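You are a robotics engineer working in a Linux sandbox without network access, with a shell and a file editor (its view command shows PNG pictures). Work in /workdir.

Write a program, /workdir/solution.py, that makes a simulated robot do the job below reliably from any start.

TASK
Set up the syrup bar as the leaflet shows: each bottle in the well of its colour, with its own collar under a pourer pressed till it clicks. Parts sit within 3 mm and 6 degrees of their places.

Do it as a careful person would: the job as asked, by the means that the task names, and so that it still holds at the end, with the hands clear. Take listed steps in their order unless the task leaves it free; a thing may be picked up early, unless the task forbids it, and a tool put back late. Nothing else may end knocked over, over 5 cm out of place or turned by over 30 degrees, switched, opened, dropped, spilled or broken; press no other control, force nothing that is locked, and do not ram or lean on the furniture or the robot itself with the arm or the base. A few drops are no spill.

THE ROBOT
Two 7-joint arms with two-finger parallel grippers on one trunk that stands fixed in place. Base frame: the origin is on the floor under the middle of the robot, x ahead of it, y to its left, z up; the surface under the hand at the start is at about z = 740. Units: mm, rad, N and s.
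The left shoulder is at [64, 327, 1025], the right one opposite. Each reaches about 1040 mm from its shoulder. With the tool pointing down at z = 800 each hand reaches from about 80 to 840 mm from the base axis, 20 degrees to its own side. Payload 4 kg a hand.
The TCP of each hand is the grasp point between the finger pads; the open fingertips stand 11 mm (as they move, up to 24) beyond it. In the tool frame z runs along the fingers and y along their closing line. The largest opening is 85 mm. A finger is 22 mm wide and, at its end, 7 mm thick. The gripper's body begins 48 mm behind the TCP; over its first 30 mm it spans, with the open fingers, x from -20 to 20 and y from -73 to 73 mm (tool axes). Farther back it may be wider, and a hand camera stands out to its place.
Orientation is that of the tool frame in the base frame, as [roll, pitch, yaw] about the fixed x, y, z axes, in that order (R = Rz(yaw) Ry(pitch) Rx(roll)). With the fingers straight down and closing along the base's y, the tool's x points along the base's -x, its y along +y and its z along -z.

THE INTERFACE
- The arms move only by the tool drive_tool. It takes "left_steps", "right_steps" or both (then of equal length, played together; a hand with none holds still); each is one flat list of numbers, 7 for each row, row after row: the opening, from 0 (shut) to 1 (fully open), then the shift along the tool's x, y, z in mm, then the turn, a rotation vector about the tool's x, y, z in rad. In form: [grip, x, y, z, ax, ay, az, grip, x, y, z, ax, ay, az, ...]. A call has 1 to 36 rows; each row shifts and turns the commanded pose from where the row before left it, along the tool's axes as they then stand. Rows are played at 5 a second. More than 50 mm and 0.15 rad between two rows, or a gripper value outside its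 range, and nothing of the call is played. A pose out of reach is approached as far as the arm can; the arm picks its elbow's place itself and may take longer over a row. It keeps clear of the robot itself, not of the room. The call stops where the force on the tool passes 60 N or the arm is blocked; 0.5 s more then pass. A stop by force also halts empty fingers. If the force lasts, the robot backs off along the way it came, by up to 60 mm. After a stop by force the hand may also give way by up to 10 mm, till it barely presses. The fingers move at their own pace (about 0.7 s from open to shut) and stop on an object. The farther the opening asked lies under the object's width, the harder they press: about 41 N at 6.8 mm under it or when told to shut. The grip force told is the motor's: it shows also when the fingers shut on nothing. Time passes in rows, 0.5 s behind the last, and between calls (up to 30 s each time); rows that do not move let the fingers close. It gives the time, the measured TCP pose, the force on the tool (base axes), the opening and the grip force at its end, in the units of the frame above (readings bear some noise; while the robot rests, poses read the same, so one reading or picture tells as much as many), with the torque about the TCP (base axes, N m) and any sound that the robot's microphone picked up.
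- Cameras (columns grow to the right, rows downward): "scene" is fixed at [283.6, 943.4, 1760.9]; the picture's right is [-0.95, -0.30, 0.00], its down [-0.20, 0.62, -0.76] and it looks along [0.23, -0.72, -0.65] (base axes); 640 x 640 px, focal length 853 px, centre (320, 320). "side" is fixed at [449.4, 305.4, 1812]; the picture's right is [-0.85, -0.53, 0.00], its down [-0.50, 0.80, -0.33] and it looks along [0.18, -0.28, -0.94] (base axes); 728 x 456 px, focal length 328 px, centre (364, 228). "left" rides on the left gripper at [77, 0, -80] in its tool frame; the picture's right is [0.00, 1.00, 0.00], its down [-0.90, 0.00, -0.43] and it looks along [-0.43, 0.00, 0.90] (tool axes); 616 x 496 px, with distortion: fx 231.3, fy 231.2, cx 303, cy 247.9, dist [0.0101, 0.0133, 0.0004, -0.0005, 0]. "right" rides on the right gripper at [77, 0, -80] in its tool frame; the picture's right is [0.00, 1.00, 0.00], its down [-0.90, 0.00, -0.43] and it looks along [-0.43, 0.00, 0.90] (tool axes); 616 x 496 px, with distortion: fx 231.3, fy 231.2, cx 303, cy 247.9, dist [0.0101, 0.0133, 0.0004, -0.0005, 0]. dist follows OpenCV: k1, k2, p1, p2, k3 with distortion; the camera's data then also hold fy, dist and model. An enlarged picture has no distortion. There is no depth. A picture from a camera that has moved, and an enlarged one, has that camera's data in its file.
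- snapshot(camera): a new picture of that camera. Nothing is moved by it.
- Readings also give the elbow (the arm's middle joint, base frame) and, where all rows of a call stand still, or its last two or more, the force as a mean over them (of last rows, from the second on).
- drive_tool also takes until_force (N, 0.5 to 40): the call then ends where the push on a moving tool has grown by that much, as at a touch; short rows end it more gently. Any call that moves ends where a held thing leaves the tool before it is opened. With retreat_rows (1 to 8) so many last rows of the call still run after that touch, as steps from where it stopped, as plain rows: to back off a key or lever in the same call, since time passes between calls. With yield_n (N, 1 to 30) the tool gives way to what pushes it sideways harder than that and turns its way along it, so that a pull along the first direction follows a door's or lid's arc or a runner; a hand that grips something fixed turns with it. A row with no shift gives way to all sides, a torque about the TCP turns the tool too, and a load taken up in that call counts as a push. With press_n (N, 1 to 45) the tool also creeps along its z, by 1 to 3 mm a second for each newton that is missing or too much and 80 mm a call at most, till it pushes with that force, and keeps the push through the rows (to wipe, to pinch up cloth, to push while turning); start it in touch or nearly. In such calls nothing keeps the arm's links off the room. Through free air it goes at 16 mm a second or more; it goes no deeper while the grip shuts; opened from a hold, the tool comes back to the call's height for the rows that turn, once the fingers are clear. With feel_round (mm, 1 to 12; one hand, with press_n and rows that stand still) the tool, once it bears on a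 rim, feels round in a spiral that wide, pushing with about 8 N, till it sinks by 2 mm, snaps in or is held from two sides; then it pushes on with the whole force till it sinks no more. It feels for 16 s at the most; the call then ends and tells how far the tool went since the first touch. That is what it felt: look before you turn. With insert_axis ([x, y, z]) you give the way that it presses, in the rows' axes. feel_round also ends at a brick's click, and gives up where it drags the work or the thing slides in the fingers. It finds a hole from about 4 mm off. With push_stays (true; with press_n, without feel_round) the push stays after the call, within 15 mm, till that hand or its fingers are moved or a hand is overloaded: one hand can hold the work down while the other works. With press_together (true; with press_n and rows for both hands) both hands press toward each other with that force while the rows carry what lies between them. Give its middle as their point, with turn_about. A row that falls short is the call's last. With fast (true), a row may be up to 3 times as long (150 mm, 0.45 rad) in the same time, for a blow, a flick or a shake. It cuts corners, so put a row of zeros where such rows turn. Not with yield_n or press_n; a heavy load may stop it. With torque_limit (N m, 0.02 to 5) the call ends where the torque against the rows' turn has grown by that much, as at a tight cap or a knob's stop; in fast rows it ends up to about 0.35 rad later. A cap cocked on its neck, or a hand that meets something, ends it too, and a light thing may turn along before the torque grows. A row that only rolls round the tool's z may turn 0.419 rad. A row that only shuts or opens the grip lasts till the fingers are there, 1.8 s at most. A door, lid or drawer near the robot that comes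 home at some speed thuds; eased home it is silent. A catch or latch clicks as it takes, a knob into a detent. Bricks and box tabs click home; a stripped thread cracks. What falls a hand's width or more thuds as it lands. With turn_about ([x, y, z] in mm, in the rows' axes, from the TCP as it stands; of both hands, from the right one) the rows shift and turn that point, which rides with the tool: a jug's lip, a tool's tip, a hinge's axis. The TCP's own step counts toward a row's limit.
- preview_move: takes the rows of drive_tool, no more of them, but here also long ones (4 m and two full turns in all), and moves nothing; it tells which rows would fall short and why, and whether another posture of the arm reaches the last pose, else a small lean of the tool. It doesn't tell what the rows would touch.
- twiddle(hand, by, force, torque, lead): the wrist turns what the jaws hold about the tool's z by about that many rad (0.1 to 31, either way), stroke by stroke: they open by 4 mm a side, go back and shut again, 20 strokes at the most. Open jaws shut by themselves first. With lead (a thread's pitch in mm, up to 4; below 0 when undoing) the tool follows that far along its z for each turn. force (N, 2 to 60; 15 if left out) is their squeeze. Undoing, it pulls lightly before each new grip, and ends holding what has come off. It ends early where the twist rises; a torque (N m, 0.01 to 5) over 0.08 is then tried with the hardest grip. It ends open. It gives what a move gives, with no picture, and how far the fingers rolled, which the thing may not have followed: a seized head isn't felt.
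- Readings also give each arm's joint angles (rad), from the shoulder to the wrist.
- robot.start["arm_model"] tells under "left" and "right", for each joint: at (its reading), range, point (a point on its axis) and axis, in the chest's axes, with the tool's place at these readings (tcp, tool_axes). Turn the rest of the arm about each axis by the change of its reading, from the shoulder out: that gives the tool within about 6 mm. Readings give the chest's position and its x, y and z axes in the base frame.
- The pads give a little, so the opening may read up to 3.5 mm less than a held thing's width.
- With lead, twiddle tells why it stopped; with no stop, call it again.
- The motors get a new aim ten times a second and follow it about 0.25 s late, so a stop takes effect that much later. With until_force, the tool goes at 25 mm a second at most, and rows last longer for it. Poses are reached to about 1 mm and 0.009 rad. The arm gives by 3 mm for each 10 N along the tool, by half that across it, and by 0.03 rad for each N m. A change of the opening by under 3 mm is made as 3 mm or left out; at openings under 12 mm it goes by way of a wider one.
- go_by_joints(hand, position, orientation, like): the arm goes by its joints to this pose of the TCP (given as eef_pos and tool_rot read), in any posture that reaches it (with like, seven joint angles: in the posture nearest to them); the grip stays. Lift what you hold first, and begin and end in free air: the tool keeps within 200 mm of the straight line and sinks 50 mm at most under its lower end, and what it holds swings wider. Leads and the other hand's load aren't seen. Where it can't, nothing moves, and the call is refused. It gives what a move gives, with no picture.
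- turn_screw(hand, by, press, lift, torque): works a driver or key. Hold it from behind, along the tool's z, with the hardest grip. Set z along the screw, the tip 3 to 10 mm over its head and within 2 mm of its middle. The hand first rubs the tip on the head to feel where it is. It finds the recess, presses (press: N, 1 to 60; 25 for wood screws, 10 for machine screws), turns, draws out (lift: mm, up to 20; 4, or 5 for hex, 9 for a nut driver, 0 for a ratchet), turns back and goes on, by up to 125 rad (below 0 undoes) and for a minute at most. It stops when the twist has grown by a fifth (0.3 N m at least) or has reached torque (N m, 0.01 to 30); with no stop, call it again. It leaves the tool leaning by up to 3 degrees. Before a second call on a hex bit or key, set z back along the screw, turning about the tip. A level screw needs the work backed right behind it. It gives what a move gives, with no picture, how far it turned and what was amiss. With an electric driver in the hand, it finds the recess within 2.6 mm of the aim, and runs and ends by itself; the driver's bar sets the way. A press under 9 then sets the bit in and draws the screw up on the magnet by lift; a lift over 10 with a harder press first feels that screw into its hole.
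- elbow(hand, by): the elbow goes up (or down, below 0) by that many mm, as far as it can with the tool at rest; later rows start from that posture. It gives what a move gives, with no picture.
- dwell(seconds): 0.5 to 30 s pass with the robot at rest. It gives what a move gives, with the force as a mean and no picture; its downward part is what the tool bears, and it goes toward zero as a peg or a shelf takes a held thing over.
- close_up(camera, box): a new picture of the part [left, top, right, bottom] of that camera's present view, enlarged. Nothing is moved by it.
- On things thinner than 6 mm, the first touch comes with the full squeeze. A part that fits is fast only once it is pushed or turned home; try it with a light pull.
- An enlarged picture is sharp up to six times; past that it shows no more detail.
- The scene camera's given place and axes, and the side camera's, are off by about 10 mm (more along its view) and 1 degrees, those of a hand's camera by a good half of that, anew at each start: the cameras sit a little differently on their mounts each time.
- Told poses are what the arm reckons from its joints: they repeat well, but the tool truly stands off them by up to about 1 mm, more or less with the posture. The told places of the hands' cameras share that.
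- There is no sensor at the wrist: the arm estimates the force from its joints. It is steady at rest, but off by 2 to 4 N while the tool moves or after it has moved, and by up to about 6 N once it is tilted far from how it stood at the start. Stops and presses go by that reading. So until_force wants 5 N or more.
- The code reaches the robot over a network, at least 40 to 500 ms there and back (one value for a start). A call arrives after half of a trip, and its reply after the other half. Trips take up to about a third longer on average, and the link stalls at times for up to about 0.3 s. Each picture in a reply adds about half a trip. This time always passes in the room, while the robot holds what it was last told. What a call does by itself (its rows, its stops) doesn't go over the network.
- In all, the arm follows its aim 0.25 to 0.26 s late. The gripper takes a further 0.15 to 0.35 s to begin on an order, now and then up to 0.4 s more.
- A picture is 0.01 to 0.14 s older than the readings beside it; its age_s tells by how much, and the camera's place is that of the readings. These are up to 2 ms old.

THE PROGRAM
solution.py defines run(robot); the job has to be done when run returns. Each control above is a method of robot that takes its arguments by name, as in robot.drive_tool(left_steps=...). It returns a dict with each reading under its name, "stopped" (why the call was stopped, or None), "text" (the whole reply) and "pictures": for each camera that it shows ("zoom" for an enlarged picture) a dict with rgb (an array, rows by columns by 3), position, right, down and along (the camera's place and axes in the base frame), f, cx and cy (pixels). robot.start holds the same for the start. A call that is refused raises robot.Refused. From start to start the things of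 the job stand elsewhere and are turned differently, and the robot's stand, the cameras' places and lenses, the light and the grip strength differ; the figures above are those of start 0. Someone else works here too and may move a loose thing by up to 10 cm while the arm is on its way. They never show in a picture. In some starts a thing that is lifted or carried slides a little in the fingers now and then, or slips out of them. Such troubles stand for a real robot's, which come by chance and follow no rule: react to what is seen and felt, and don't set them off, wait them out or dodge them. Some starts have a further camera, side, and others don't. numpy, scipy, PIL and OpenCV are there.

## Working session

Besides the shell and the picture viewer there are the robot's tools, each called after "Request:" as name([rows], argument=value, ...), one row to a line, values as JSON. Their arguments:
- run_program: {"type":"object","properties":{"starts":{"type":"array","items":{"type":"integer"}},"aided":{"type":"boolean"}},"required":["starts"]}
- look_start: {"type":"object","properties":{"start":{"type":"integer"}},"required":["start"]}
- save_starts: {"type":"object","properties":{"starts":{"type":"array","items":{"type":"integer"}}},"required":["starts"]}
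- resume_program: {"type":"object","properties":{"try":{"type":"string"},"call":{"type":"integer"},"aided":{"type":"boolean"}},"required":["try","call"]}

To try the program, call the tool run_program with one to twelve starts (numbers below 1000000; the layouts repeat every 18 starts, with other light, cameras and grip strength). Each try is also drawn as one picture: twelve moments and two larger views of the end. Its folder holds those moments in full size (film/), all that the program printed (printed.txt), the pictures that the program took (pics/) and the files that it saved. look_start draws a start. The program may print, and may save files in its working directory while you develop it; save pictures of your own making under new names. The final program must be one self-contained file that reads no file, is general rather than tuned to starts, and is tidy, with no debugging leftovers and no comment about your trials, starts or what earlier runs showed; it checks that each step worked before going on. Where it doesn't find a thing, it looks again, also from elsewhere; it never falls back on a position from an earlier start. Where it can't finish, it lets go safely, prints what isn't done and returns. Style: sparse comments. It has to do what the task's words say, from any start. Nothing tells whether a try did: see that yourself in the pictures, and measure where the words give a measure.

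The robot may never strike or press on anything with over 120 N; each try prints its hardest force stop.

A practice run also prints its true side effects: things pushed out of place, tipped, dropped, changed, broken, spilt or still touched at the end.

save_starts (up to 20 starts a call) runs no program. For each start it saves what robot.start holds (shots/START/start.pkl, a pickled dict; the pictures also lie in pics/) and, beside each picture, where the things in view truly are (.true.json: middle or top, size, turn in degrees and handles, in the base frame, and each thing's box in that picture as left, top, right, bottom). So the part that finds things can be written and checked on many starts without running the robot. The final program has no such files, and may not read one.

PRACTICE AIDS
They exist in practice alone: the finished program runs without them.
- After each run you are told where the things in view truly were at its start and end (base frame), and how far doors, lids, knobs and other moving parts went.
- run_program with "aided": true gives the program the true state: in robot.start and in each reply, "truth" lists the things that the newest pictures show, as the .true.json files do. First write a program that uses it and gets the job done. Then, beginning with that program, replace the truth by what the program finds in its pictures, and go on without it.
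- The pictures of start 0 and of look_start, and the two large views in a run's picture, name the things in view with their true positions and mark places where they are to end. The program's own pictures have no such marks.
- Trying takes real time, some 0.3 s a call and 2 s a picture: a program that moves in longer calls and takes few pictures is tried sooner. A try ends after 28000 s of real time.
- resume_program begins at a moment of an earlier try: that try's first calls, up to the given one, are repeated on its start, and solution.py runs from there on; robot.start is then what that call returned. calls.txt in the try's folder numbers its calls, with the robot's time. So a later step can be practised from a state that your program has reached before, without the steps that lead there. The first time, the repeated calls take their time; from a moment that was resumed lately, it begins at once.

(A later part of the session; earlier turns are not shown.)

```bash
cd /workdir; cat src/c_parts.py
```

```text
# Weights on red, green and blue that rise from the table (or from white) into each stuff.
CONTRAST = {"red": (0.75, -0.55, -0.3), "yellow": (0.42, 0.25, -0.87), "green": (-0.62, 0.77, -0.15),
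            "purple": (0.05, -0.66, 0.76), "blue": (-0.6, 0.0, 0.79), "pink": (0.66, -0.75, 0.07),
            "wood": (0.7, -0.17, -0.7), "teal": (-0.8, 1.0, 0.0), "dark": (-0.15, -0.15, -0.1),
            "bright": (0.2, 0.2, 0.2)}
LYING, FALLEN = turn("y", 90), turn("x", -107.9)


def marks(stuff, weight, points):
    return [(stuff, weight / len(points), point) for point in np.asarray(points, float)]


def flat(xs, ys, z):
    return box(xs, ys, (z,))


class Rest:
    """A way for a thing to rest on the table, with the marks that it then shows around its origin."""

    def __init__(self, marks, rot=np.eye(3), height=0.0, yaws=(0,)):
        self.marks, self.frame, self.yaws = marks, pose(rot, (0, 0, height)), yaws


class Part:
    """A loose thing. Its frame has the origin under its middle and z up, as it stands in the finished bar."""

    def __init__(self, kind, colour=None):
        self.kind, self.colour = kind, colour
        self.name = f"{colour} {kind}" if colour else kind
        self.small = kind in ("collar", "pourer")
        self.frame, self.circles, self.misses = None, [], 0
        self.placed = self.perched = self.sure = False
        around = range(0, 360, 10)
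        if kind == "bottle":
            self.pieces = [(colour, lathe((23, 0), (24.8, 2), (24.8, 52))), ("plain", lathe((25, 51), (25, 85))),
                           (colour, lathe((24.8, 85), (24.8, 96), (24, 105), (22, 112), (19, 118), (16, 122))),
                           ("plain", lathe((11.8, 122), (11.8, 146), (10.9, 148)))]
            self.circles = [(colour, 8.9, 148.0), ("plain", 10.9, 148.0)]
            self.solids = [(25, 0, 122), (12, 122, 148)]
            self.rests = [
                Rest(marks(colour, 0.4, ring(10, 20, 4)) + marks(colour, 0.6, ring(16, 104, 8))
                     + marks(colour, -0.4, ring(42, 112, 8))),
                Rest(marks(colour, 1, flat((8, 20, 90, 102, 112), (-13, 0, 13), 28))
                     + marks(colour, -0.5, flat((10, 60, 110), (-40, 40), 24))
                     + marks(colour, -0.4, flat((-20, 136), (0,), 24)), LYING, 25, around)]
        elif kind == "collar":
            self.pieces = [(colour, lathe((17.5, 0), (18, 0.6), (18, 11.4), (17.5, 12)))]
            self.circles = [(colour, 17.6, 12.0), (colour, -12.8, 12.0)]
            self.solids = [(18, 0, 12)]
            self.rests = [
                Rest(marks(colour, 1, ring(15.3, 8, 12)) + marks(colour, -0.8, ring(26, 8, 12))
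                     + marks(colour, -0.2, ring(2, 8, 2))),
                Rest(marks(colour, 1, flat((3, 9), (-13, -5, 5, 13), 20))
                     + marks(colour, -0.9, flat((-10, 22), (-10, 0, 10), 20)), LYING, 18, range(0, 180, 10))]
        elif kind == "pourer":
            self.pieces = [("dark", lathe((15.2, 0), (15.7, 0.6), (15.7, 17.3), (12, 19.5))),
                           ("plain", lathe((4.2, 24), (2.8, 48)))]
            self.circles = [("plain", 2.8, 48.0), ("plain", 12.2, 0.0), ("plain", 15.2, 0.0)]
            self.solids = [(16, 0, 20), (5, 20, 48)]
            self.rests = [
                Rest(marks("dark", 0.75, flat((3, 9, 15), (-11, 0, 11), 16))
                     + marks("steel", 0.4, flat((29, 34, 39, 44), (0,), 16))
                     + marks("dark", -0.3, flat((-11, 30), (-11, 11), 16))
                     + marks("dark", -0.3, flat((3, 15), (-24, 24), 16))
                     + marks("steel", -0.3, flat((34, 44), (-10, 10), 16)), LYING, 16, around),
                Rest(marks("dark", 0.75, ring(12, 12, 10)) + marks("steel", 0.3, box((0,), (0,), (32, 44)))
                     + marks("dark", -0.7, ring(24, 12, 10))),
                Rest([], turn("y", 112.8), 21.2, around)]
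        elif kind == "cup":
            self.pieces = [("plain", lathe((25, 0), (25, 86))), (None, lathe((18, 86), (19, 120)))]
            self.circles = [("dark", 22.8, 86.0), ("plain", 25.0, 86.0)]
            self.solids = [(25, 0, 86), (20, 86, 120)]
            self.rests = [
                Rest(marks("straws", 0.7, ring(8, 108, 6)) + marks("dark", 0.7, ring(19, 86, 10))
                     + marks("dark", -0.3, ring(30, 86, 10)) + marks("straws", -0.5, ring(50, 108, 8))),
                Rest(marks("straws", 0.7, flat((98, 110), (-8, 8), 28))
                     + marks("steel", 0.4, flat((10, 40, 70), (-12, 12), 28))
                     + marks("steel", -0.4, flat((10, 40, 70), (-38, 38), 28))
                     + marks("straws", -0.3, flat((40, 160), (0,), 28)), LYING, 25, around)]
        elif kind == "post":
            self.pieces = [("wood", lathe((6, 0), (7, 1), (7, 190))), ("plain", lathe((4, 190), (4, 203), (2, 207.9)))]
            self.circles = [("bright", 2.0, 208.0), ("plain", 7.0, 190.0)]
            self.solids = [(7, 0, 190), (4, 190, 208)]
            self.rests = [
                Rest([]),
                Rest(marks("wood", 0.9, flat(range(6, 190, 20), (0,), 8)) + marks("steel", 0.2, [(200, 0, 8)])
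                     + marks("wood", -0.5, flat((20, 100, 180), (-16, 16), 8))
                     + marks("wood", -0.3, flat((-12, 206), (0,), 8)), LYING, 7, range(0, 360, 3))]
        elif kind == "sign":
            self.pieces = [("pink", box((-156, 156), (-4, 4), (0, 50)))] + [
                ("pink", box((132 * s, 156 * s), (-14, 14), (0, 19))) for s in (1, -1)]
            self.solids = []
            ends = (-148, -130, -110, 110, 130, 148)
            self.rests = [
                Rest(marks("pink", 1, box(ends, (0,), (12, 44))) + marks("pink", -0.5, flat(ends, (-20, 20), 52))
                     + marks("pink", -0.4, flat((-172, 172), (0,), 28)), yaws=range(0, 180, 2)),
                Rest(marks("pink", 0.5, flat(ends, (6,), 21)) + marks("pink", 0.5, flat(ends, (39,), 11))
                     + marks("pink", -0.5, flat(ends, (-20, 62), 11))
                     + marks("pink", -0.4, flat((-172, 172), (22,), 11)), FALLEN, 19.2, range(0, 360, 2))]
        elif kind == "block":
            self.pieces = [("wood", box((-60, 60), (-25, 25), (0, BLOCK_TOP)))]
            self.rests = [
                Rest(marks("wood", 1, flat((-52, -12, 12, 52), (-18, 0, 18), BLOCK_TOP))
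                     + marks("wood", -0.6, flat((-50, 0, 50), (-42, 42), BLOCK_TOP))
                     + marks("wood", -0.4, flat((-76, 76), (-15, 15), BLOCK_TOP)), yaws=range(0, 180, 3))]

    @property
    def settled(self):
        """Whether it is at its place: done, or perched there and still to be put right."""
        return self.placed or self.perched

    @property
    def rest(self):
        return self.rest_at(self.frame)

    def rest_at(self, frame):
        return min(self.rests, key=lambda rest: abs(rest.frame[2, 2] - frame[2, 2]))

    def lookalikes(self):
        """Frames that a distant look may mix up with its own: a lying thing reversed, a pourer in any way."""
        if self.kind in ("bottle", "cup", "post") and self.frame[2, 2] < 0.7:
            return [self.frame, self.frame @ pose(turn("x", 180), (0, 0, self.solids[0][2]))]
        if self.kind != "pourer" or self.perched:
            return [self.frame]
        cap, heading = apply(self.frame, (0, 0, 9)), np.degrees(np.arctan2(*self.frame[1::-1, 2]))
        floor = self.frame[2, 3] - self.rest.frame[2, 3]
        others = [pose(turn("z", heading + yaw)) @ rest.frame for rest in self.rests for yaw in rest.yaws[::2]]
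        return [self.frame] + [shifted(frame, (*(cap - apply(frame, (0, 0, 9)))[:2], floor)) for frame in others]

    def hulls(self, frame=None):
        return [apply(self.frame if frame is None else frame, points) for _, points in self.pieces]

    def middle(self, frame=None):
        return np.vstack(self.hulls(frame)).mean(0)

    def edges(self, view, frame):
        """Runs of edge points: each with its normals into the stuff, the stuff, and the pixels that hide it."""
        hulls = self.hulls(frame)
        far = [np.linalg.norm(hull.mean(0) - view.place) for hull in hulls]
        for k, ((stuff, _), world) in enumerate(zip(self.pieces, hulls)):
            if stuff is None:
                continue
            uv = view.project(world)
            order = cv2.convexHull(uv.astype(np.float32), returnPoints=False).ravel()
            order = np.r_[order, order[0]]
            sides = np.diff(uv[order], axis=0)
            length = np.r_[0, np.cumsum(np.linalg.norm(np.diff(world[order], axis=0), axis=1) + 1e-6)]
            at = np.linspace(0, length[-1], int(np.clip(length[-1] / 2, 24, 160)), endpoint=False) + 0.5
            points = np.stack([np.interp(at, length, world[order, d]) for d in range(3)], -1)
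            normal = unit(sides[np.searchsorted(length, at) - 1])[:, ::-1] * [1, -1]
            normal *= np.sign(dot(uv.mean(0) - view.project(points), normal))[:, None]
            nearer = [hull for j, hull in enumerate(hulls) if j != k and (far[j] < far[k] or self.kind == "sign")]
            yield points, normal, stuff, view.cover(nearer, 0.7)
        for stuff, radius, z in self.circles:
            if dot(view.place - apply(frame, [0, 0, z]), frame[:3, 2]) * (1 if z else -1) > 15:
                count = int(12 + 3 * abs(radius))
                points = apply(frame, ring(abs(radius), z, count))
                out = ring(np.sign(radius), 0, count) @ frame[:3, :3].T
                above = [hull for hull, (_, own) in zip(hulls, self.pieces) if own[:, 2].min() >= z > 0]
                yield points, view.across(points, np.cross(out, frame[:3, 2]), -out), stuff, view.cover(above, 0)


class Rack:
    @staticmethod
    def edges(view, frame):
        points, inward = rack_edges()
        points, inward = apply(frame, points), inward @ frame[:3, :3].T
        yield points, view.across(points, np.cross(inward, UP), inward), "teal", False


RACK_REST = Rest(marks("teal", 1, flat((-30, 34, 64), range(-216, 217, 72), RACK_TOP))
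                 + marks("teal", -0.5, flat((-90, 100), range(-200, 201, 80), RACK_TOP))
                 + marks("teal", -0.5, flat((-30, 50), (-260, 260), RACK_TOP)), yaws=range(-30, 31, 2))
LEAFLET_LEAN = pose(turn("y", 29))
LEAFLET_REST = Rest(
    marks("teal", 1, apply(LEAFLET_LEAN, box((0,), (-14, -26, -172, -184), (58, 68))))
    + marks("teal", 0.5, apply(LEAFLET_LEAN, box((0,), (-43, -71, -100, -128, -156), (36, 54))))
    + marks("teal", -0.5, apply(LEAFLET_LEAN, box((0,), (-20, -100, -180), (6, 86))))
    + marks("teal", -0.3, apply(LEAFLET_LEAN, box((0,), (8, -202), (30, 60))))
    + marks("steel", 0.3, apply(LEAFLET_LEAN, box((0,), (20, 185, -175), (95, 130)))), yaws=range(-24, 25, 3))


def search(views, rest, region, step, table, hidden=(), count=1):
    """The likeliest frames of a thing that rests so within the region, each with its score."""
    pad = int(max(np.linalg.norm(point[:2]) for _, _, point in rest.marks) / step) + 1
    nx, ny = int((region[1] - region[0]) / step) + 1, int((region[3] - region[2]) / step) + 1
    xs, ys = region[0] + step * np.arange(-pad, nx + pad), region[2] + step * np.arange(-pad, ny + pad)
    masks = [view.map("hand") | view.cover(hidden, 1.5) for view in views]
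    weights = np.array([(view.f / np.linalg.norm(grid(xs, ys, table) - view.place, axis=-1)) ** 2 for view in views])
    layers = {}
    for stuff, z in {(stuff, round(point[2])) for stuff, _, point in rest.marks}:
        seen = np.array([view.sample(np.where(mask, np.float32("nan"), view.map(stuff)), grid(xs, ys, table + z))
                         for view, mask in zip(views, masks)])
        total = (weights * np.isfinite(seen)).sum(0) + 0.01 * (len(views) - 1) + 1e-6
        layers[stuff, z] = (np.nansum(weights * seen, 0) / total).astype(np.float32)
    best, best_yaw = np.full((nx, ny), -9.0), np.zeros((nx, ny))
    for yaw in rest.yaws:
        score, rot = np.zeros((nx, ny), np.float32), turn("z", yaw)
        for stuff, weight, point in rest.marks:
            i, j = np.round((rot @ point)[:2] / step).astype(int) + pad
            score += weight * layers[stuff, round(point[2])][i:i + nx, j:j + ny]
        best_yaw[score > best] = yaw
        best = np.maximum(best, score)
    found = []
    for _ in range(count):
        i, j = np.unravel_index(cv2.blur(best, (3, 3)).argmax(), best.shape)
        found.append((pose(turn("z", best_yaw[i, j]), (xs[i + pad], ys[j + pad], table)) @ rest.frame, best[i, j]))
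        cv2.circle(best, (int(j), int(i)), int(16 / step), -9.0, -1)
    return found


def outline(view, thing, frame, masked, floor=0.0):
    """Points on the edges that the thing shows in this view, with normals into the stuff and its name."""
    shown = []
    for points, normal, stuff, covered in thing.edges(view, frame):
        free = (view.sample((~(covered | masked)).astype(np.float32), points) > 0.99) & (points[:, 2] > floor)
        if free.any():
            shown.append((points[free], normal[free], stuff))
    return shown


def fit(views, thing, frame, twists, reaches=(5, 3, 1.5, 1), hidden=(), floor=0.0):
    """Moves the frame along the twists till the thing's edges lie on the pictures' edges.

    Each twist is a shift and a turn about the frame's origin, as large as one may expect. Returns the
    frame and the share of the thing's outline that the pictures bear out, NaN if hardly any of it shows.
    """
    twists, held, share = np.asarray(twists, float), np.zeros(len(twists)), 0.0
    views = [view for view in views if view.faces(frame[:3, 3])]
    masks = [view.map("hand") | view.cover(hidden, 1.5) for view in views]
    for reach in reaches:
        blocks, total = [], 0
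        for view, masked in zip(views, masks):
            for points, normal, stuff in outline(view, thing, frame, masked, floor):
                if stuff == "plain":
                    continue
                scale = view.scale(points)
                offset, slope, _ = find_edges(view.map(CONTRAST[stuff]), view.project(points), normal,
                                              int(reach * np.median(scale) + 1.5))
                ok = slope > 0.005 / max(1, view.f / 600)
                g = view.gradient(points, normal)
                jac = np.c_[g, np.cross(points - frame[:3, 3], g)] @ twists.T
                blocks.append((jac[ok], offset[ok], np.maximum(reach / 4 * scale[ok], 0.5),
                               np.maximum(0.7 * scale[ok], 1.0)))
                total += len(points)
        if total < 12:
            return frame, np.nan
        jac, offset, sigma, near = (np.concatenate(column) for column in zip(*blocks))
        step, rest = solve(jac, offset, sigma, held, np.ones(len(twists)))
        held += step
        move = step @ twists
        frame = pose(cv2.Rodrigues(move[3:])[0] @ frame[:3, :3], frame[:3, 3] + move[:3])
        share = (abs(rest) < near).sum() / total
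    return frame, share


def match(view, thing, frame, twists, hidden=(), floor=0.0, pivot=None):
    """Like fit, for one close view: tries many poses and goes by the edges' directions, not their colours."""
    runs = outline(view, thing, frame, view.map("hand") | view.cover(hidden, 1.5), floor)
    if sum(len(run[0]) for run in runs) < 12:
        return frame, np.nan
    points, normal = (np.concatenate([run[k] for run in runs]) for k in (0, 1))
    facing = np.round(np.arctan2(normal[:, 1], normal[:, 0]) * 12 / np.pi).astype(int) % 12
    weight = 1 / np.sqrt(np.bincount(facing)[facing] + 4)
    scale, pivot = view.scale(points), frame[:3, 3] if pivot is None else pivot
    random, best = np.random.default_rng(0), np.zeros((1, len(twists)))
    for spread, blur in ((1.2, 1.2), (0.4, 0.7), (0.15, 0.5), (0.06, 0.5), (0.02, 0.5)):
        tried = np.vstack([best, np.repeat(best, 1500 // len(best), 0)])
        tried[len(best):] += random.normal(0, spread, tried[len(best):].shape)
        moves = tried @ twists
        motions = pose(Rotation.from_rotvec(moves[:, 3:]).as_matrix(), pivot + moves[:, :3]) @ pose(pos=-pivot)
        u, v = np.moveaxis(view.project(apply(motions, points)).round().clip(0, view.size - 1).astype(int), -1, 0)
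        off = view.map("edges")[facing, v, u] / np.maximum(blur * scale, 1.5)
        share = np.exp(-0.5 * off ** 2) @ weight / weight.sum()
        order = np.argsort(0.01 * (tried ** 2).sum(1) - share)
        best = tried[order[:15]]
    return motions[order[0]] @ frame, share[order[0]]


def best_of(matches):
    return max(matches, key=lambda result: np.nan_to_num(result[1]))


def table_twists(rest, spread=6.0):
    return np.diag([1, 1, 0, 0, 0, 1 / 40])[[0, 1, 5][:2 + (len(rest.yaws) > 1)]] * spread


def sightings(views, part, rest, region, table, hidden, count, step=3.0):
    """Frames that the part may have in this rest, each with how well the pictures bear it out, the best first."""
    found = []
    for frame, score in search(views, rest, region, step, table, hidden, count):
        if score > 0.15:
            reaches = (9, 5, 3, 1.5, 1) if part.kind in ("bottle", "block", "cup") else (5, 3, 1.5, 1)
            frame, share = fit(views, part, frame, table_twists(rest), reaches, hidden)
            found.append((np.sqrt(score * np.nan_to_num(share)), frame))
    found.sort(key=lambda sighting: -sighting[0])
    return [(quality, frame) for k, (quality, frame) in enumerate(found)
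            if all(np.linalg.norm((frame - other)[:3, 3]) > 25 for _, other in found[:k])]
```

```bash
cd /workdir; cat src/d_plan.py
```

```text
UPPER_ARM, FOREARM, WRIST = 420.0, 314.0, 310.0
FULL_REACH = 727.0
ELBOW_UP = [0, 0.2, 0, 1.7, 0, 0.9, 0]
WIDE = 85.0
MARGIN, LOW_MARGIN, PLANNED_SQUEEZE, MOST_SQUEEZE = 22.0, 34.0, 10.0, 14.0
ASIDE = ring(110, 0, 8)


def attitude(azimuth, tilt, roll=0.0):
    """Tool axes with the camera toward the azimuth and the fingers tilted from straight down toward the camera."""
    return turn("z", azimuth) @ turn("x", roll) @ turn("y", np.negative(tilt)) @ np.diag([1.0, -1, -1])


def attitude_angles(frame):
    x, y, z = frame[:3, :3].T
    azimuth = np.arctan2(y[0], -y[1])
    ahead = np.array([np.cos(azimuth), np.sin(azimuth), 0])
    return np.degrees([azimuth, np.arctan2(z @ ahead, x @ ahead), np.arcsin(-y[2])])


def posture(shoulder, tools):
    """With the elbow up: shoulder-to-wrist distance, wrist and elbow points, and the three wrist angles."""
    z = tools[..., :3, 2]
    wrist = tools[..., :3, 3] - WRIST * z
    span = np.linalg.norm(wrist - shoulder, axis=-1, keepdims=True)
    out = (wrist - shoulder) / span
    up = unit(UP - out * out[..., 2:])
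    foot = (UPPER_ARM ** 2 - FOREARM ** 2 + span ** 2) / (2 * span)
    elbow = shoulder + foot * out + np.sqrt(np.maximum(UPPER_ARM ** 2 - foot ** 2, 0)) * up
    fore = unit(wrist - elbow)
    hinge = unit(np.cross(fore, z))
    return (span[..., 0], wrist, elbow, angle_about(np.cross(up, out), hinge, fore), angle_about(fore, z, hinge),
            angle_about(hinge, -tools[..., :3, 1], z))


def strain(shoulder, tools):
    """How awkward these tool poses are for the arm; infinite where they are out of its range."""
    span, _, _, twist, bend, roll = posture(shoulder, tools)
    cost = (ramp(span, 690, FULL_REACH) + ramp(span, 400, 300) + 1.5 * ramp(bend, 35, 10) + ramp(bend, 98, 113)
            + ramp(abs(twist), 90, 140) + ramp(abs(roll), 120, 160) + abs(roll) / 400)
    out = (span > FULL_REACH) | (span < 300) | (bend < 10) | (bend > 113) | (abs(twist) > 140) | (abs(roll) > 160)
    return np.where(out, np.inf, cost)


def hand_spheres(gap):
    """Centres and radii, in the tool frame, of spheres that fill out the hand."""
    half, tip = gap / 2, tip_reach(gap)
    finger = ([(x, half + 3.6, tip - back, 3.6) for x in (-7.4, 0, 7.4) for back in (3.6, 11, 20, 30)]
              + [(x, half + 9.5, tip - back, 4) for x in (-4, 4) for back in (10, 18, 26)]
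              + [(0, half + 12, tip - 35, 10), (0, half + 20, tip - 48, 12), (0, 56, -74, 14), (0, 38, -88, 15),
                 (0, (half + 78) / 2, (tip - 122) / 2, 12), (0, 18, -69, 21), (56, 24, -151, 26)]
              + [(x, y, z, 7) for x in (-13, 13) for y, z in ((half + 9, tip - 43), ((half + 22) / 2, tip / 2 - 52))])
    body = ([(0, 0, -98, 38), (78, 0, -102, 24), (52, 0, -114, 14), (56, 0, -151, 26), (-44, 0, -94, 18),
             (-44, 0, -112, 18)] + [(0, 0, z, 48) for z in range(-140, -330, -35)])
    return np.vstack([finger, np.multiply(finger, [1, -1, 1, 1]), body])


class Solid:
    """A box, or a cylinder about z if a radius is given."""

    def __init__(self, frame, xs=(0, 0), ys=(0, 0), zs=(0, 0), radius=None):
        spans = np.array([xs, ys, zs] if radius is None else [(-radius, radius)] * 2 + [zs], float)
        self.frame, self.radius = frame @ pose(pos=spans.mean(1)), radius
        self.half = abs(spans[:, 1] - spans[:, 0]) / 2
        self.corners = apply(frame, box(*spans))

    def distance(self, points):
        local = (points - self.frame[:3, 3]) @ self.frame[:3, :3]
        over = abs(local) - self.half
        if self.radius is not None:
            over = np.stack([np.hypot(local[:, 0], local[:, 1]) - self.radius, over[:, 2]], -1)
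        return np.linalg.norm(np.maximum(over, 0), axis=-1) + np.minimum(over.max(-1), 0)


def solids_of(part, frame=None):
    frame = part.frame if frame is None else frame
    if part.kind == "sign":
        return [Solid(frame, *zip(points.min(0), points.max(0))) for _, points in part.pieces]
    return [Solid(frame, zs=(low, high), radius=radius) for radius, low, high in part.solids]


def clearance(centres, radii, solids, most=30.0):
    """For each set of spheres, how near it comes to any solid."""
    flat_centres = centres.reshape(-1, 3)
    flat_radii = np.broadcast_to(radii, centres.shape[:-1]).ravel()
    near = np.full(len(flat_radii), most)
    low, high = (flat_centres.T - flat_radii - most).copy(), (flat_centres.T + flat_radii + most).copy()
    for solid in solids:
        a, b = solid.corners.min(0), solid.corners.max(0)
        beside = (low[0] < b[0]) & (high[0] > a[0]) & (low[1] < b[1]) & (high[1] > a[1])
        close = np.flatnonzero(beside & (low[2] < b[2]))
        near[close] = np.minimum(near[close], solid.distance(flat_centres[close]) - flat_radii[close])
    return near.reshape(centres.shape[:-1]).min(-1)


def arm_spheres(shoulder, tools, gap):
    hand = hand_spheres(gap)
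    _, wrist, elbow, *_ = posture(shoulder, tools)
    fore = wrist[:, None] + (elbow - wrist)[:, None] * np.array([0.2, 0.45, 0.7])[:, None]
    return np.concatenate([apply(tools, hand[:, :3]), fore], 1), np.r_[hand[:, 3], 55, 60, 65]


class Grasp:
    """The tool's pose in a part's frame: the part's point `at` lies `deep` behind the fingertips."""

    def __init__(self, width, tilt, at, deep, aside=0.0, cost=0.0, final=True, along=0.0, roll=0.0):
        rot = attitude(0, tilt, roll)
        self.width, self.cost, self.final = width, cost, final
        self.point = np.array([along, 0, at], float)
        self.frame = pose(rot, self.point - rot @ [-aside * np.sign(tilt), 0, tip_reach(width) - deep])

    def moved(self, by):
        self.point, self.frame = apply(by, self.point), by @ self.frame
        return self


def from_top(width, at, floor, tilts, aside=0.0, along=0.0, roll=0.0, final=True):
    """Grasps along a standing part whose lowest finger corner stays at the floor height."""
    grasps = []
    for tilt in tilts:
        sin, cos = abs(np.sin(np.radians(tilt))), np.cos(np.radians(tilt))
        shift = aside * min(1, abs(tilt) / 25)
        cost = abs(tilt - 5) / 60 + abs(along) / 60 + abs(roll) / 8
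        deep = (at - floor - (11 - shift) * sin) / cos
        grasps.append(Grasp(width, tilt, at, deep, shift, cost, final and not roll, along, roll))
    return grasps


def from_side(width, at, depth, tilts, cost=0.0, final=True, floor=-np.inf):
    """Grasps across a lying part that reach this deep past its axis, and along it not below the floor."""
    grasps = []
    for tilt in tilts:
        sin, cos = np.sin(np.radians(tilt)), np.cos(np.radians(tilt))
        deep = (depth - 11 * abs(cos)) / sin
        for side in (1, -1):
            grasps.append(Grasp(width, tilt * side, max(at, floor + deep * cos + 11 * sin), deep,
                                cost=cost + abs(tilt - 50) / 120, final=final and tilt <= 90))
    return grasps


def fallen_sign_grasps():
    """Grasps at a foot's corner, by which it can be stood up, and across its panel, by which it can be moved."""
    grasps = []
    for end, lean, side in product((144, -144), (44, 49, 54, 59), (1, -1)):
        sin, cos = np.sin(np.radians(lean)), np.cos(np.radians(lean))
        tip = (end, -side * (4.8 + 11 * cos), 1.2 + 11 * sin)
        grasps.append(Grasp(24, lean * side, 0, 0, final=False).moved(pose(turn("z", 90), tip)))
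    for azimuth in (0, 180):
        middle = pose(FALLEN.T) @ pose(turn("z", azimuth), (0, 23.8, -19.2))
        grasps += [grasp.moved(middle) for grasp in from_top(50, 10, 1.2, (-20, 0, 15, 30), final=False)]
    return grasps


def grasps_for(part, frame, fine):
    standing = frame[2, 2] > 0.7
    leans = [*range(-30, 51, 5)] if fine else [-30, -20, -10, 0, 10, 20, 28, 35, 42, 50]
    sides = [*range(35, 141, 5)] if fine else [35, 45, 55, 65, 78, 90, 105, 120, 135]
    steep = [tilt for tilt in sides if 60 < tilt < 125]
    if part.kind == "bottle":
        return from_top(24, 138, 124, leans) if standing else from_side(50, 60, 20, sides, final=False)
    if part.kind == "collar":
        return from_top(36, 6, 1.3, leans, aside=5) if standing else from_side(36, 7, 15, sides, floor=1)
    if part.kind == "cup":
        return from_top(50, 79, 66, leans) if standing else from_side(50, 55, 20, sides)
    if part.kind == "post":
        return from_top(14, 182, 165, leans + [-42]) if standing else from_side(14, 170, 5.5, sides) + [
            Grasp(14, tilt * side, 176, 1.5, -8, cost=0.5) for tilt in (50, 65) for side in (1, -1)]
    if part.kind == "sign" and not standing:
        return fallen_sign_grasps()
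    if part.kind == "sign":
        return [grasp for along in (0, 40, -40, 80, -80) for roll in ((0, 6, -6, 12, -12, 18, -18) if fine else (0,))
                for grasp in from_top(8, 41, 25, leans + [57], along=along, roll=roll)]
    if standing:
        return from_top(31.5, 10, 1.5, leans, aside=3)
    end_to_end = [Grasp(48, 0, 24, deep, cost=0.6, final=False, roll=roll) for deep in (13, 10) for roll in (90, -90)]
    return (from_side(31.5, 9, 14, sides, floor=0.5) + from_side(31.5, 9, 9, steep, 0.6, floor=0.5) + end_to_end
            + from_side(7.5, 35, 12, sides, 0.8, False) + from_side(7.5, 35, 7, steep, 1.0, False)
            + fine * (from_side(31.5, 9, 5, steep, 1.5, False) + from_side(7.5, 38, 4, steep, 1.5, False)))


def twins(part, frame, fine):
    """The frames that the part may be said to have, by its symmetry."""
    frames = frame @ pose(turn("z", np.arange(0, 360, 180 if part.kind == "sign" else 4 if fine else 12)))
    if part.kind == "collar" and frame[2, 2] < 0.7:
        frames = np.concatenate([frames, frames @ pose(turn("x", 180), (0, 0, 12))])
    return frames


def rate(shoulder, tools, gaps, solids, table, rise, own=()):
    """Cost and finger opening for coming straight down from rise above each of these tool poses, around own."""
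    cost = strain(shoulder, tools) + strain(shoulder, shifted(tools, UP * rise)).clip(0, None) * 0.3
    cost[tools[:, 2, 2] > -0.15] = np.inf
    best, opening = np.full(len(tools), np.inf), np.zeros(len(tools))
    ok = np.flatnonzero(np.isfinite(cost))
    for k, gap in enumerate(gaps):
        if len(ok):
            centres, radii = arm_spheres(shoulder, tools[ok], gap)
            over_table = centres[..., 2] - radii - table
            room = np.minimum(clearance(centres, radii, solids), np.where(radii > 5, over_table - 4, 99).min(-1))
            room = np.minimum(room, clearance(centres + UP * 14, radii, solids))
            rolled = abs(tools[ok, 2, 1]) > 0.05
            for up in (5, 10, 16, 24) if rolled.any() else ():
                room[rolled] *= clearance(centres[rolled] + UP * up, radii, own) > 1
            extra = np.where((room < 1.5) | (over_table.min(-1) < 0.8), np.inf, 2 * ramp(room, 14, 1.5) ** 2 + 0.5 * k)
            opening[ok] = np.where(extra < best[ok], gap, opening[ok])
            best[ok] = np.minimum(best[ok], extra)
            ok = ok[extra > 0.5 * (k + 1)]
    return cost + best, opening


def eased(length, speed):
    """Shares of a way of this length at which rows end: short steps at both ends, speed at most between."""
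    marks = [0.0]
    while marks[-1] < length or len(marks) < 2:
        marks.append(marks[-1] + min(speed, 14 + 0.7 * marks[-1], 12 + 0.45 * (length - marks[-1])))
    return np.array(marks[1:]) / marks[-1]


def line(start, end, speed=45.0):
    swing = Rotation.from_matrix(start[:3, :3].T @ end[:3, :3]).as_rotvec()
    way = end[:3, 3] - start[:3, 3]
    share = eased(max(np.linalg.norm(way), 350 * np.linalg.norm(swing)), speed)[:, None]
    return pose(start[:3, :3] @ Rotation.from_rotvec(share * swing).as_matrix(), start[:3, 3] + share * way)


def crossings(start, end, body, table, speed, keep_tilt):
    """Ways for these spheres from over start to over end, the lowest and plainest first."""
    first, last = attitude_angles(start), attitude_angles(end)
    last[0] = first[0] + (last[0] - first[0] + 180) % 360 - 180
    other = last - [360 * np.sign(last[0] - first[0] + 1e-9), 0, 0]
    hang = [(frame[2, 3] - apply(frame, body[:, :3])[:, 2] + body[:, 3]).max() for frame in (start, end)]
    near_by = np.linalg.norm((end - start)[:2, 3]) + 3 * angle_between(start, end) < 60
    for height, goal, dip in product((0,) * int(near_by) + (175, 215, 255, 300, 350), (last, other),
                                     (0,) if keep_tilt else (0, 0.5, 1)):
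        a, b = (shifted(frame, UP * max(0, table + height + h - frame[2, 3])) for frame, h in zip((start, end), hang))
        sweep = np.linalg.norm(goal - first) + dip * (abs(first[1]) + abs(goal[1]))
        share = np.r_[0, eased(max(np.linalg.norm((b - a)[:3, 3]), 6.2 * sweep), speed)][:, None]
        angles = first + share * (goal - first)
        angles[:, 1:] *= 1 - dip * np.sin(np.pi * share)
        yield pose(attitude(*angles.T), a[:3, 3] + share * (b - a)[:3, 3])


def arch(start, across, end):
    up, down = (int(top[2, 3] > foot[2, 3] + 0.01) for top, foot in ((across[0], start), (across[-1], end)))
    return np.concatenate([line(start, across[0], 40)] * up + [across[1:]] + [line(across[-1], end, 40)] * down)


def lowered(start, across, end, free):
    """The crossing with a single hump, no higher than it must be to stay where the poses are free."""
    drops = np.arange(0, 300, 12.0)
    tools = shifted(np.repeat(across[:, None], len(drops) - 1, 1), -UP * drops[1:, None])
    height = across[:, 2, 3] - drops[free(tools.reshape(-1, 4, 4)).reshape(len(across), -1).cumprod(1).sum(1)]
    height[[0, -1]] = np.maximum(height[[0, -1]], (start[2, 3], end[2, 3]))
    height = np.minimum(np.maximum.accumulate(height), np.maximum.accumulate(height[::-1])[::-1])
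    apart = abs(np.arange(len(across))[:, None] - np.arange(len(across)))
    return shifted(across, UP * ((height - 50 * apart).max(1) - across[:, 2, 3])[:, None])


def within_reach(shoulder, tools, limit):
    """The poses, drawn toward the shoulder where the wrist would be farther from it than the limit."""
    out = posture(shoulder, tools)[1] - shoulder
    spare = np.linalg.norm(out[:, :2], axis=1) - np.sqrt(np.maximum(limit ** 2 - out[:, 2] ** 2, 0))
    return shifted(tools, -unit(out * (1, 1, 0)) * np.maximum(spare, 0)[:, None])


def route(shoulder, start, end, gap, solids, table, squeeze, load=np.zeros((0, 3)), keep_tilt=False):
    """Tool poses from start to end, clear of everything on the table, or None. A load is carried low.

    squeeze: how much of the usual margin may be given up. load: carried points in the tool frame.
    """
    limit = max(712, *posture(shoulder, np.array([start, end]))[0])
    body = np.vstack([hand_spheres(gap), np.c_[load, np.zeros(len(load))]])

    def room(tools):
        centres, radii = arm_spheres(shoulder, tools, gap)
        centres, radii = np.concatenate([centres, apply(tools, load)], 1), np.r_[radii, np.zeros(len(load))]
        return np.minimum(clearance(centres, radii, solids, 40.0), (centres[..., 2] - radii).min(-1) - table + 2)

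    def roomy(tools):
        tools = within_reach(shoulder, tools, limit)
        return (room(tools) > LOW_MARGIN) & np.isfinite(strain(shoulder, tools))

    def slack(tools):
        tools = np.concatenate([start[None], tools])
        span, _, _, twist, bend, roll = posture(shoulder, tools)
        if (span[1:].min() < 280 or bend[1:].min() < min(10, bend[0]) or bend[1:].max() > max(114, bend[0])
                or abs(np.diff([roll, twist])).max() > 60 or abs(roll[1:]).max() > 168):
            return -np.inf
        dense = np.concatenate([tools[1:], (tools[1:] + tools[:-1]) / 2])
        off = np.min([np.linalg.norm((dense - frame)[:, :2, 3], axis=1) + 2 * angle_between(dense, frame)
                      for frame in (start, end)], 0)
        spare = room(dense)
        return (spare - np.minimum(MARGIN, 0.4 * off)).min() if spare.min() > 0 else -np.inf

    def whole(lead, across):
        return np.concatenate([lead[1:], within_reach(shoulder, arch(lead[-1], across, end), limit)])

    for lead in [start[None]] + [np.concatenate([[start], line(start, shifted(start, way), 25)]) for way in ASIDE]:
        lead = within_reach(shoulder, lead, limit)
        if len(lead) > 1 and slack(lead[1:]) < -squeeze:
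            continue
        best, most = None, -squeeze
        for across in crossings(lead[-1], end, body, table, 38 if len(load) else 45, keep_tilt):
            spare = min(slack(whole(lead, across)), 0)
            if spare > most:
                best, most = across, spare
            if most == 0:
                break
        if best is not None:
            low = whole(lead, lowered(lead[-1], best, end, roomy)) if len(load) else None
            return low if len(load) and slack(low) >= most else whole(lead, best)
    return None
```

```bash
cd /workdir; cat src/e_job.py
```

```text
class Failure(Exception):
    pass


class NoWay(Failure):
    pass


class Link:
    """The robot's controls, with the newest readings and the count of clicks heard."""

    def __init__(self, robot):
        self.robot, self.reading, self.clicks = robot, robot.start, 0

    def call(self, control, **arguments):
        try:
            reply = getattr(self.robot, control)(**arguments)
        except self.robot.Refused as refusal:
            raise Failure(f"{control} was refused: {refusal}") from None
        count_call(reply)  #dev
        if "left_eef_pos" in reply:
            self.reading = reply
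        self.clicks += sum(row.startswith("heard") and ("snap" in row or "click" in row)
                           for row in reply["text"].splitlines())
        return reply


class Arm:
    def __init__(self, link, name):
        self.link, self.name, self.side = link, name, 1 if name == "left" else -1
        start = link.reading
        self.shoulder = np.array([60.0, 330.0 * self.side, 0]) + start["chest position"]
        self.eye, self.lens = Eye(), start["pictures"][name]
        self.opening, self.aim = 1.0, self.tool
        self.rest = pose(attitude(15 * self.side, 12), (400, 490 * self.side, 1130))

    def read(self, what):
        return self.link.reading[f"{self.name}_{what}"]

    @property
    def tool(self):
        return pose(Rotation.from_euler("xyz", self.read("tool_rot")).as_matrix(), self.read("eef_pos"))

    @property
    def gap(self):
        return self.read("finger_gap")

    def rows(self, tools, split=True):
        rows, at = [], self.aim
        for tool in tools:
            step = np.linalg.inv(at) @ tool
            count = int(max(np.linalg.norm(step[:3, 3]) / 49, np.radians(angle_between(at, tool)) / 0.147)) + 1
            swing = Rotation.from_matrix(step[:3, :3]).as_rotvec() / (count if split else 1)
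            for k in range(count if split else 1):
                shift = Rotation.from_rotvec(-k * swing).apply(step[:3, 3]) / (count if split else 1)
                rows.append([self.opening, *shift, *swing])
            at = tool
        return np.array(rows)

    def drive(self, tools, **options):
        """Plays these tool poses. Returns why the arm stopped early, or None."""
        rows = self.rows(tools)
        for first in range(0, len(rows), 36):
            reply = self.link.call("drive_tool", **{f"{self.name}_steps": rows[first:first + 36].ravel().tolist()},
                                   **options)
            if reply["stopped"]:
                break
        tool, aim = self.tool, tools[-1]
        astray = np.linalg.norm((tool - aim)[:3, 3]) > 2.5 or angle_between(tool, aim) > 0.7
        trust = 1.0 if reply["stopped"] or astray else 0.25
        swing = Rotation.from_matrix(aim[:3, :3].T @ tool[:3, :3]).as_rotvec()
        self.aim = pose(aim[:3, :3] @ cv2.Rodrigues(trust * swing)[0], (aim + trust * (tool - aim))[:3, 3])
        log(" ", self.name, len(rows), options, "at", tool[:3, 3], attitude_angles(tool).round(1), "err", (tool - aim)[:3, 3], "F", self.read("contact_force"), "gap", self.gap, "q", np.degrees(self.read("joint angles")).round(), notes(reply))  #dev
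        return reply["stopped"]

    def move(self, tool, speed=45.0):
        return self.drive([*line(self.aim, tool, speed), tool])

    def creep(self, tool, force, step=5.0):
        """Moves slowly and stops at a touch. Returns whether it touched."""
        count = int(np.linalg.norm((tool - self.aim)[:3, 3]) / step) + 1
        way = [pose(tool[:3, :3], at) for at in np.linspace(self.aim[:3, 3], tool[:3, 3], count + 1)[1:]]
        return self.drive(way, until_force=force) is not None

    def press(self, force, rows, along=np.zeros(3), **options):
        way = [shifted(self.aim, along * (k + 1) / rows) for k in range(rows)]
        self.drive(way, press_n=force, insert_axis=(-self.aim[2, :3]).tolist(), **options)
        self.aim = self.tool

    def rise(self, tool):
        """Goes up to the pose, also where a push has left the commanded pose below the measured one."""
        for _ in range(3):
            if self.move(tool, 30) or self.tool[2, 3] > tool[2, 3] - 2.5:
                break

    def open_to(self, gap):
        self.opening = float(np.clip(gap / WIDE, 0, 1))
        return self.drive([self.aim] * 2)

    def holds(self, width):
        return self.read("grasp_force") > 5 and width - 4.5 < self.gap < width + 2.5

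    def reaches(self, tools):
        tools = tools[np.unique(np.linspace(0, len(tools) - 1, 36).round().astype(int))]
        try:
            reply = self.link.call("preview_move", **{f"{self.name}_steps": self.rows(tools, False).ravel().tolist()})
        except Failure:
            return False
        if "every row is in reach" not in reply["text"]: log("  preview:", reply["text"][:260])  #dev
        return "every row is in reach" in reply["text"]

    def unwind(self):
        """Goes to the resting pose in the plain elbow-up posture."""
        self.move(shifted(self.aim, UP * max(0, 1110 - self.aim[2, 3])))
        if self.aim[0, 3] > 560:
            self.move(pose(self.aim[:3, :3], (520, self.aim[1, 3], 1130)))
        self.link.call("go_by_joints", hand=self.name, position=self.rest[:3, 3].tolist(), like=ELBOW_UP,
                       orientation=Rotation.from_matrix(self.rest[:3, :3]).as_euler("xyz").tolist())
        self.aim = self.tool

    def look(self, points=None):
        """A picture of the whole view, or an enlarged one around these points."""
        whole = View(self.lens, self.eye, self.tool, self.gap)
        frame = [0, 0, *whole.size.tolist()]
        if points is not None:
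            uv = whole.project(points).clip(0, whole.size)
            half = np.clip((np.ptp(uv, axis=0) / whole.size).max() * 0.6, 1 / 10, 1 / 2) * whole.size
            middle = ((uv.min(0) + uv.max(0)) / 2).clip(half, whole.size - half)
            frame = np.r_[middle - half, middle + half].astype(int).tolist()
        picture = self.link.call("close_up", camera=self.name, box=frame)["pictures"]["zoom"]
        view = View(picture, self.eye, self.tool, self.gap)
        keep(view)  #dev
        return view


# For each kind: height of its origin in the finished bar, and how far it goes down from the first touch.
SEATS = {"bottle": (WELL_FLOOR, 29), "collar": (WELL_FLOOR + 122, 26), "pourer": (WELL_FLOOR + 137, 11),
         "cup": (WELL_FLOOR, 29), "post": (WELL_FLOOR, 29), "sign": (WELL_FLOOR + 190, 18)}
LIFT, HOVER, ABOVE = 42.0, 60.0, 15.0


class Plan:
    """How an arm takes a part and where it sets it: at its goal if final, else at a stopover on the table."""

    def __init__(self, cost, arm, part, grasp, pick, pick_gap, place, place_gap, final):
        self.cost, self.arm, self.part, self.grasp, self.final = cost, arm, part, grasp, final
        self.pick, self.pick_gap, self.place, self.place_gap = pick, pick_gap, place, place_gap
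        self.held = np.linalg.inv(grasp.frame)
        self.target = place @ self.held
        self.rise = ABOVE + final * SEATS[part.kind][1]

    def over_target(self):
        return shifted(self.target @ np.linalg.inv(self.held), UP * self.rise)


def cheapest(plans, count):
    """So many of each arm's plans, the cheapest first."""
    kept = []
    for plan in sorted(plans, key=lambda plan: plan.cost):
        if sum(other.arm is plan.arm for other in kept) < count:
            kept.append(plan)
    return kept


class Bench:
    """What is known of the table, and the planning over it."""

    def __init__(self, arms):
        self.arms, self.active = arms, None
        self.rack = self.leaflet = self.block = None
        self.parts = ([Part(kind, colour) for kind in ("bottle", "collar") for colour in FLAVOURS]
                      + [Part(kind) for kind in ["pourer"] * 5 + ["cup", "post", "post", "sign"]])

    @property
    def table(self):
        return TABLE if self.rack is None else self.rack[2, 3]

    def fixtures(self):
        solids = []
        if self.rack is not None:
            solids += [Solid(self.rack, (RACK_FRONT, RACK_BACK), (-RACK_END, RACK_END), (0, RACK_TOP - 0.5)),
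                       Solid(self.rack, (RACK_FRONT, RACK_BACK), (-RACK_END - 16, RACK_END + 16), (0, 6))]
        if self.leaflet is not None:
            solids += [Solid(self.leaflet @ LEAFLET_LEAN, (-6, 10), (-216, 216), (0, 330)),
                       Solid(self.leaflet, (40, 200), (-216, 216), (0, 70))]
        if self.block is not None:
            solids.append(Solid(self.block, (-61, 61), (-26, 26), (0, 30)))
        return solids

    def solids(self, arm, without=None):
        idle = next(other for other in self.arms if other is not arm)
        solids = self.fixtures() + [Solid(pose(pos=idle.rest[:3, 3]), zs=(-30, 450), radius=115)]
        return solids + [solid for part in self.parts if part is not without and part.frame is not None
                         for solid in solids_of(part)]

    def ends(self, arm, part, frame, grasps, margins, rise, fine=False):
        """For each of the grasps, the best few tool poses at this frame: (cost, pose, finger opening)."""
        solids, ends = self.solids(arm, part), {}
        for width in {grasp.width for grasp in grasps}:
            group = [grasp for grasp in grasps if grasp.width == width]
            tools = twins(part, frame, fine)[None] @ np.array([grasp.frame for grasp in group])[:, None]
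            rated = rate(arm.shoulder, tools.reshape(-1, 4, 4), np.add(width, margins), solids, self.table, rise,
                         solids_of(part, frame))
            for grasp, own, cost, gap in zip(group, tools, *np.reshape(rated, (2, len(group), -1))):
                ends[grasp] = [(cost[k], own[k], gap[k]) for k in np.argsort(cost)[:3] if np.isfinite(cost[k])]
        return {grasp: ends[grasp] for grasp in grasps if ends[grasp]}

    def picks(self, part, frame, fine=False):
        grasps = grasps_for(part, frame, fine)
        return {arm: self.ends(arm, part, frame, grasps, (18, 9, 5)[:2 + fine], LIFT, fine) for arm in self.arms}

    def plans(self, part, picks, goal, final=True):
        """Ways to set the part at goal after one of these picks, the best first."""
        plans, rise = [], ABOVE + final * SEATS[part.kind][1]
        for arm, own in picks.items():
            grasps = [grasp for grasp in own if grasp.final or not final]
            for grasp, places in self.ends(arm, part, goal, grasps, (12, 7), rise).items():
                for pick, place in product(own[grasp], places):
                    cost = (pick[0] + place[0] + grasp.cost + 0.3 * (arm is not self.active)
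                            + angle_between(pick[1], place[1]) / 400)
                    plans.append(Plan(cost, arm, part, grasp, *pick[1:], *place[1:], final))
        return cheapest(plans, 24)

    def stopovers(self, part):
        """Free places in easy reach where the part can be set down and taken anew."""
        spots = grid(np.arange(400, 561, 20.0), np.arange(-420, 421, 20.0), self.table + 12).reshape(-1, 3)
        solids = self.solids(self.arms[0], part)
        room = clearance(spots[:, None], 0.0, solids, 200.0 if part.kind == "sign" else 90.0)
        cost = -room + np.linalg.norm(spots[:, :2] - (450, self.rack[1, 3]), axis=1) / 10
        for _ in range(3):
            spot = spots[cost.argmin()]
            if room[cost.argmin()] > (165 if part.kind == "sign" else 42):
                rest = part.rests[0]
                for yaw in range(0, 180 if part.kind == "sign" else 360, 30) if len(rest.yaws) > 1 else (0,):
                    yield pose(turn("z", yaw), (spot[0], spot[1], self.table)) @ rest.frame
            cost[np.linalg.norm(spots - spot, axis=1) < 120] = np.inf

    def options(self, part, goal):
        """Plans that take the part to its goal or, if that is too awkward, to a stopover, the best first."""
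        for fine in (False, True):
            picks = self.picks(part, part.frame, fine)
            direct, relayed = self.plans(part, picks, goal), []
            least = direct[0].cost if direct else np.inf
            for spot in self.stopovers(part) if least > 4.2 and part.kind != "post" else ():
                first = cheapest(self.plans(part, picks, spot, final=False), 8)
                second = self.plans(part, self.picks(part, spot), goal) if first else []
                if second and second[0].cost < least - 0.5:
                    relayed += first
                    total = first[0].cost + second[0].cost
                    for plan in first:
                        plan.cost = 1 + 0.6 * plan.cost + second[0].cost
                    if total < 6:
                        break
            yield from cheapest(direct + relayed, 30)
            if part.kind == "sign" and part.rest is not part.rests[0]:
                return (yield from self.shifts(part, picks))

    def shifts(self, part, picks):
        """Plans that lay a fallen sign down where it can be stood up."""
        plans = []
        for spot, yaw in product(self.stopovers(part), (0, 180)):
            lying = spot @ pose(turn("z", yaw)) @ part.rest.frame
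            for second in self.plans(part, self.picks(part, lying), spot, final=False)[:1]:
                for plan in self.plans(part, picks, lying, final=False):
                    plan.cost += second.cost
                    plans.append(plan)
        return cheapest(plans, 12)

    def empty_way(self, arm, start, end, gap, squeeze):
        return route(arm.shoulder, start, end, gap, self.solids(arm), self.table, squeeze)

    def carry_way(self, plan, start, end, squeeze):
        part, arm = plan.part, plan.arm
        if part.kind == "sign":
            load = box(np.linspace(-156, 156, 27), (-12, 12), (0, 50))
        else:
            load = np.vstack([ring(radius, z, 8) for radius, low, high in part.solids
                              for z in np.linspace(low, high, int((high - low) / 30) + 2)])
        return route(arm.shoulder, start, end, plan.grasp.width, self.solids(arm, part), self.table, squeeze,
                     apply(plan.held, load), keep_tilt=part.kind in ("bottle", "cup") and part.rest is part.rests[0])

    def hover(self, arm, tool, least=HOVER):
        """The pose over this one from which the open hand looks."""
        tools = np.array([shifted(tool, UP * up) for up in least + np.arange(0, 150, 25)])
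        tools = within_reach(arm.shoulder, tools, FULL_REACH)
        room = clearance(*arm_spheres(arm.shoulder, tools, WIDE), self.solids(arm))
        return tools[np.minimum(room, 8).argmax()]
```

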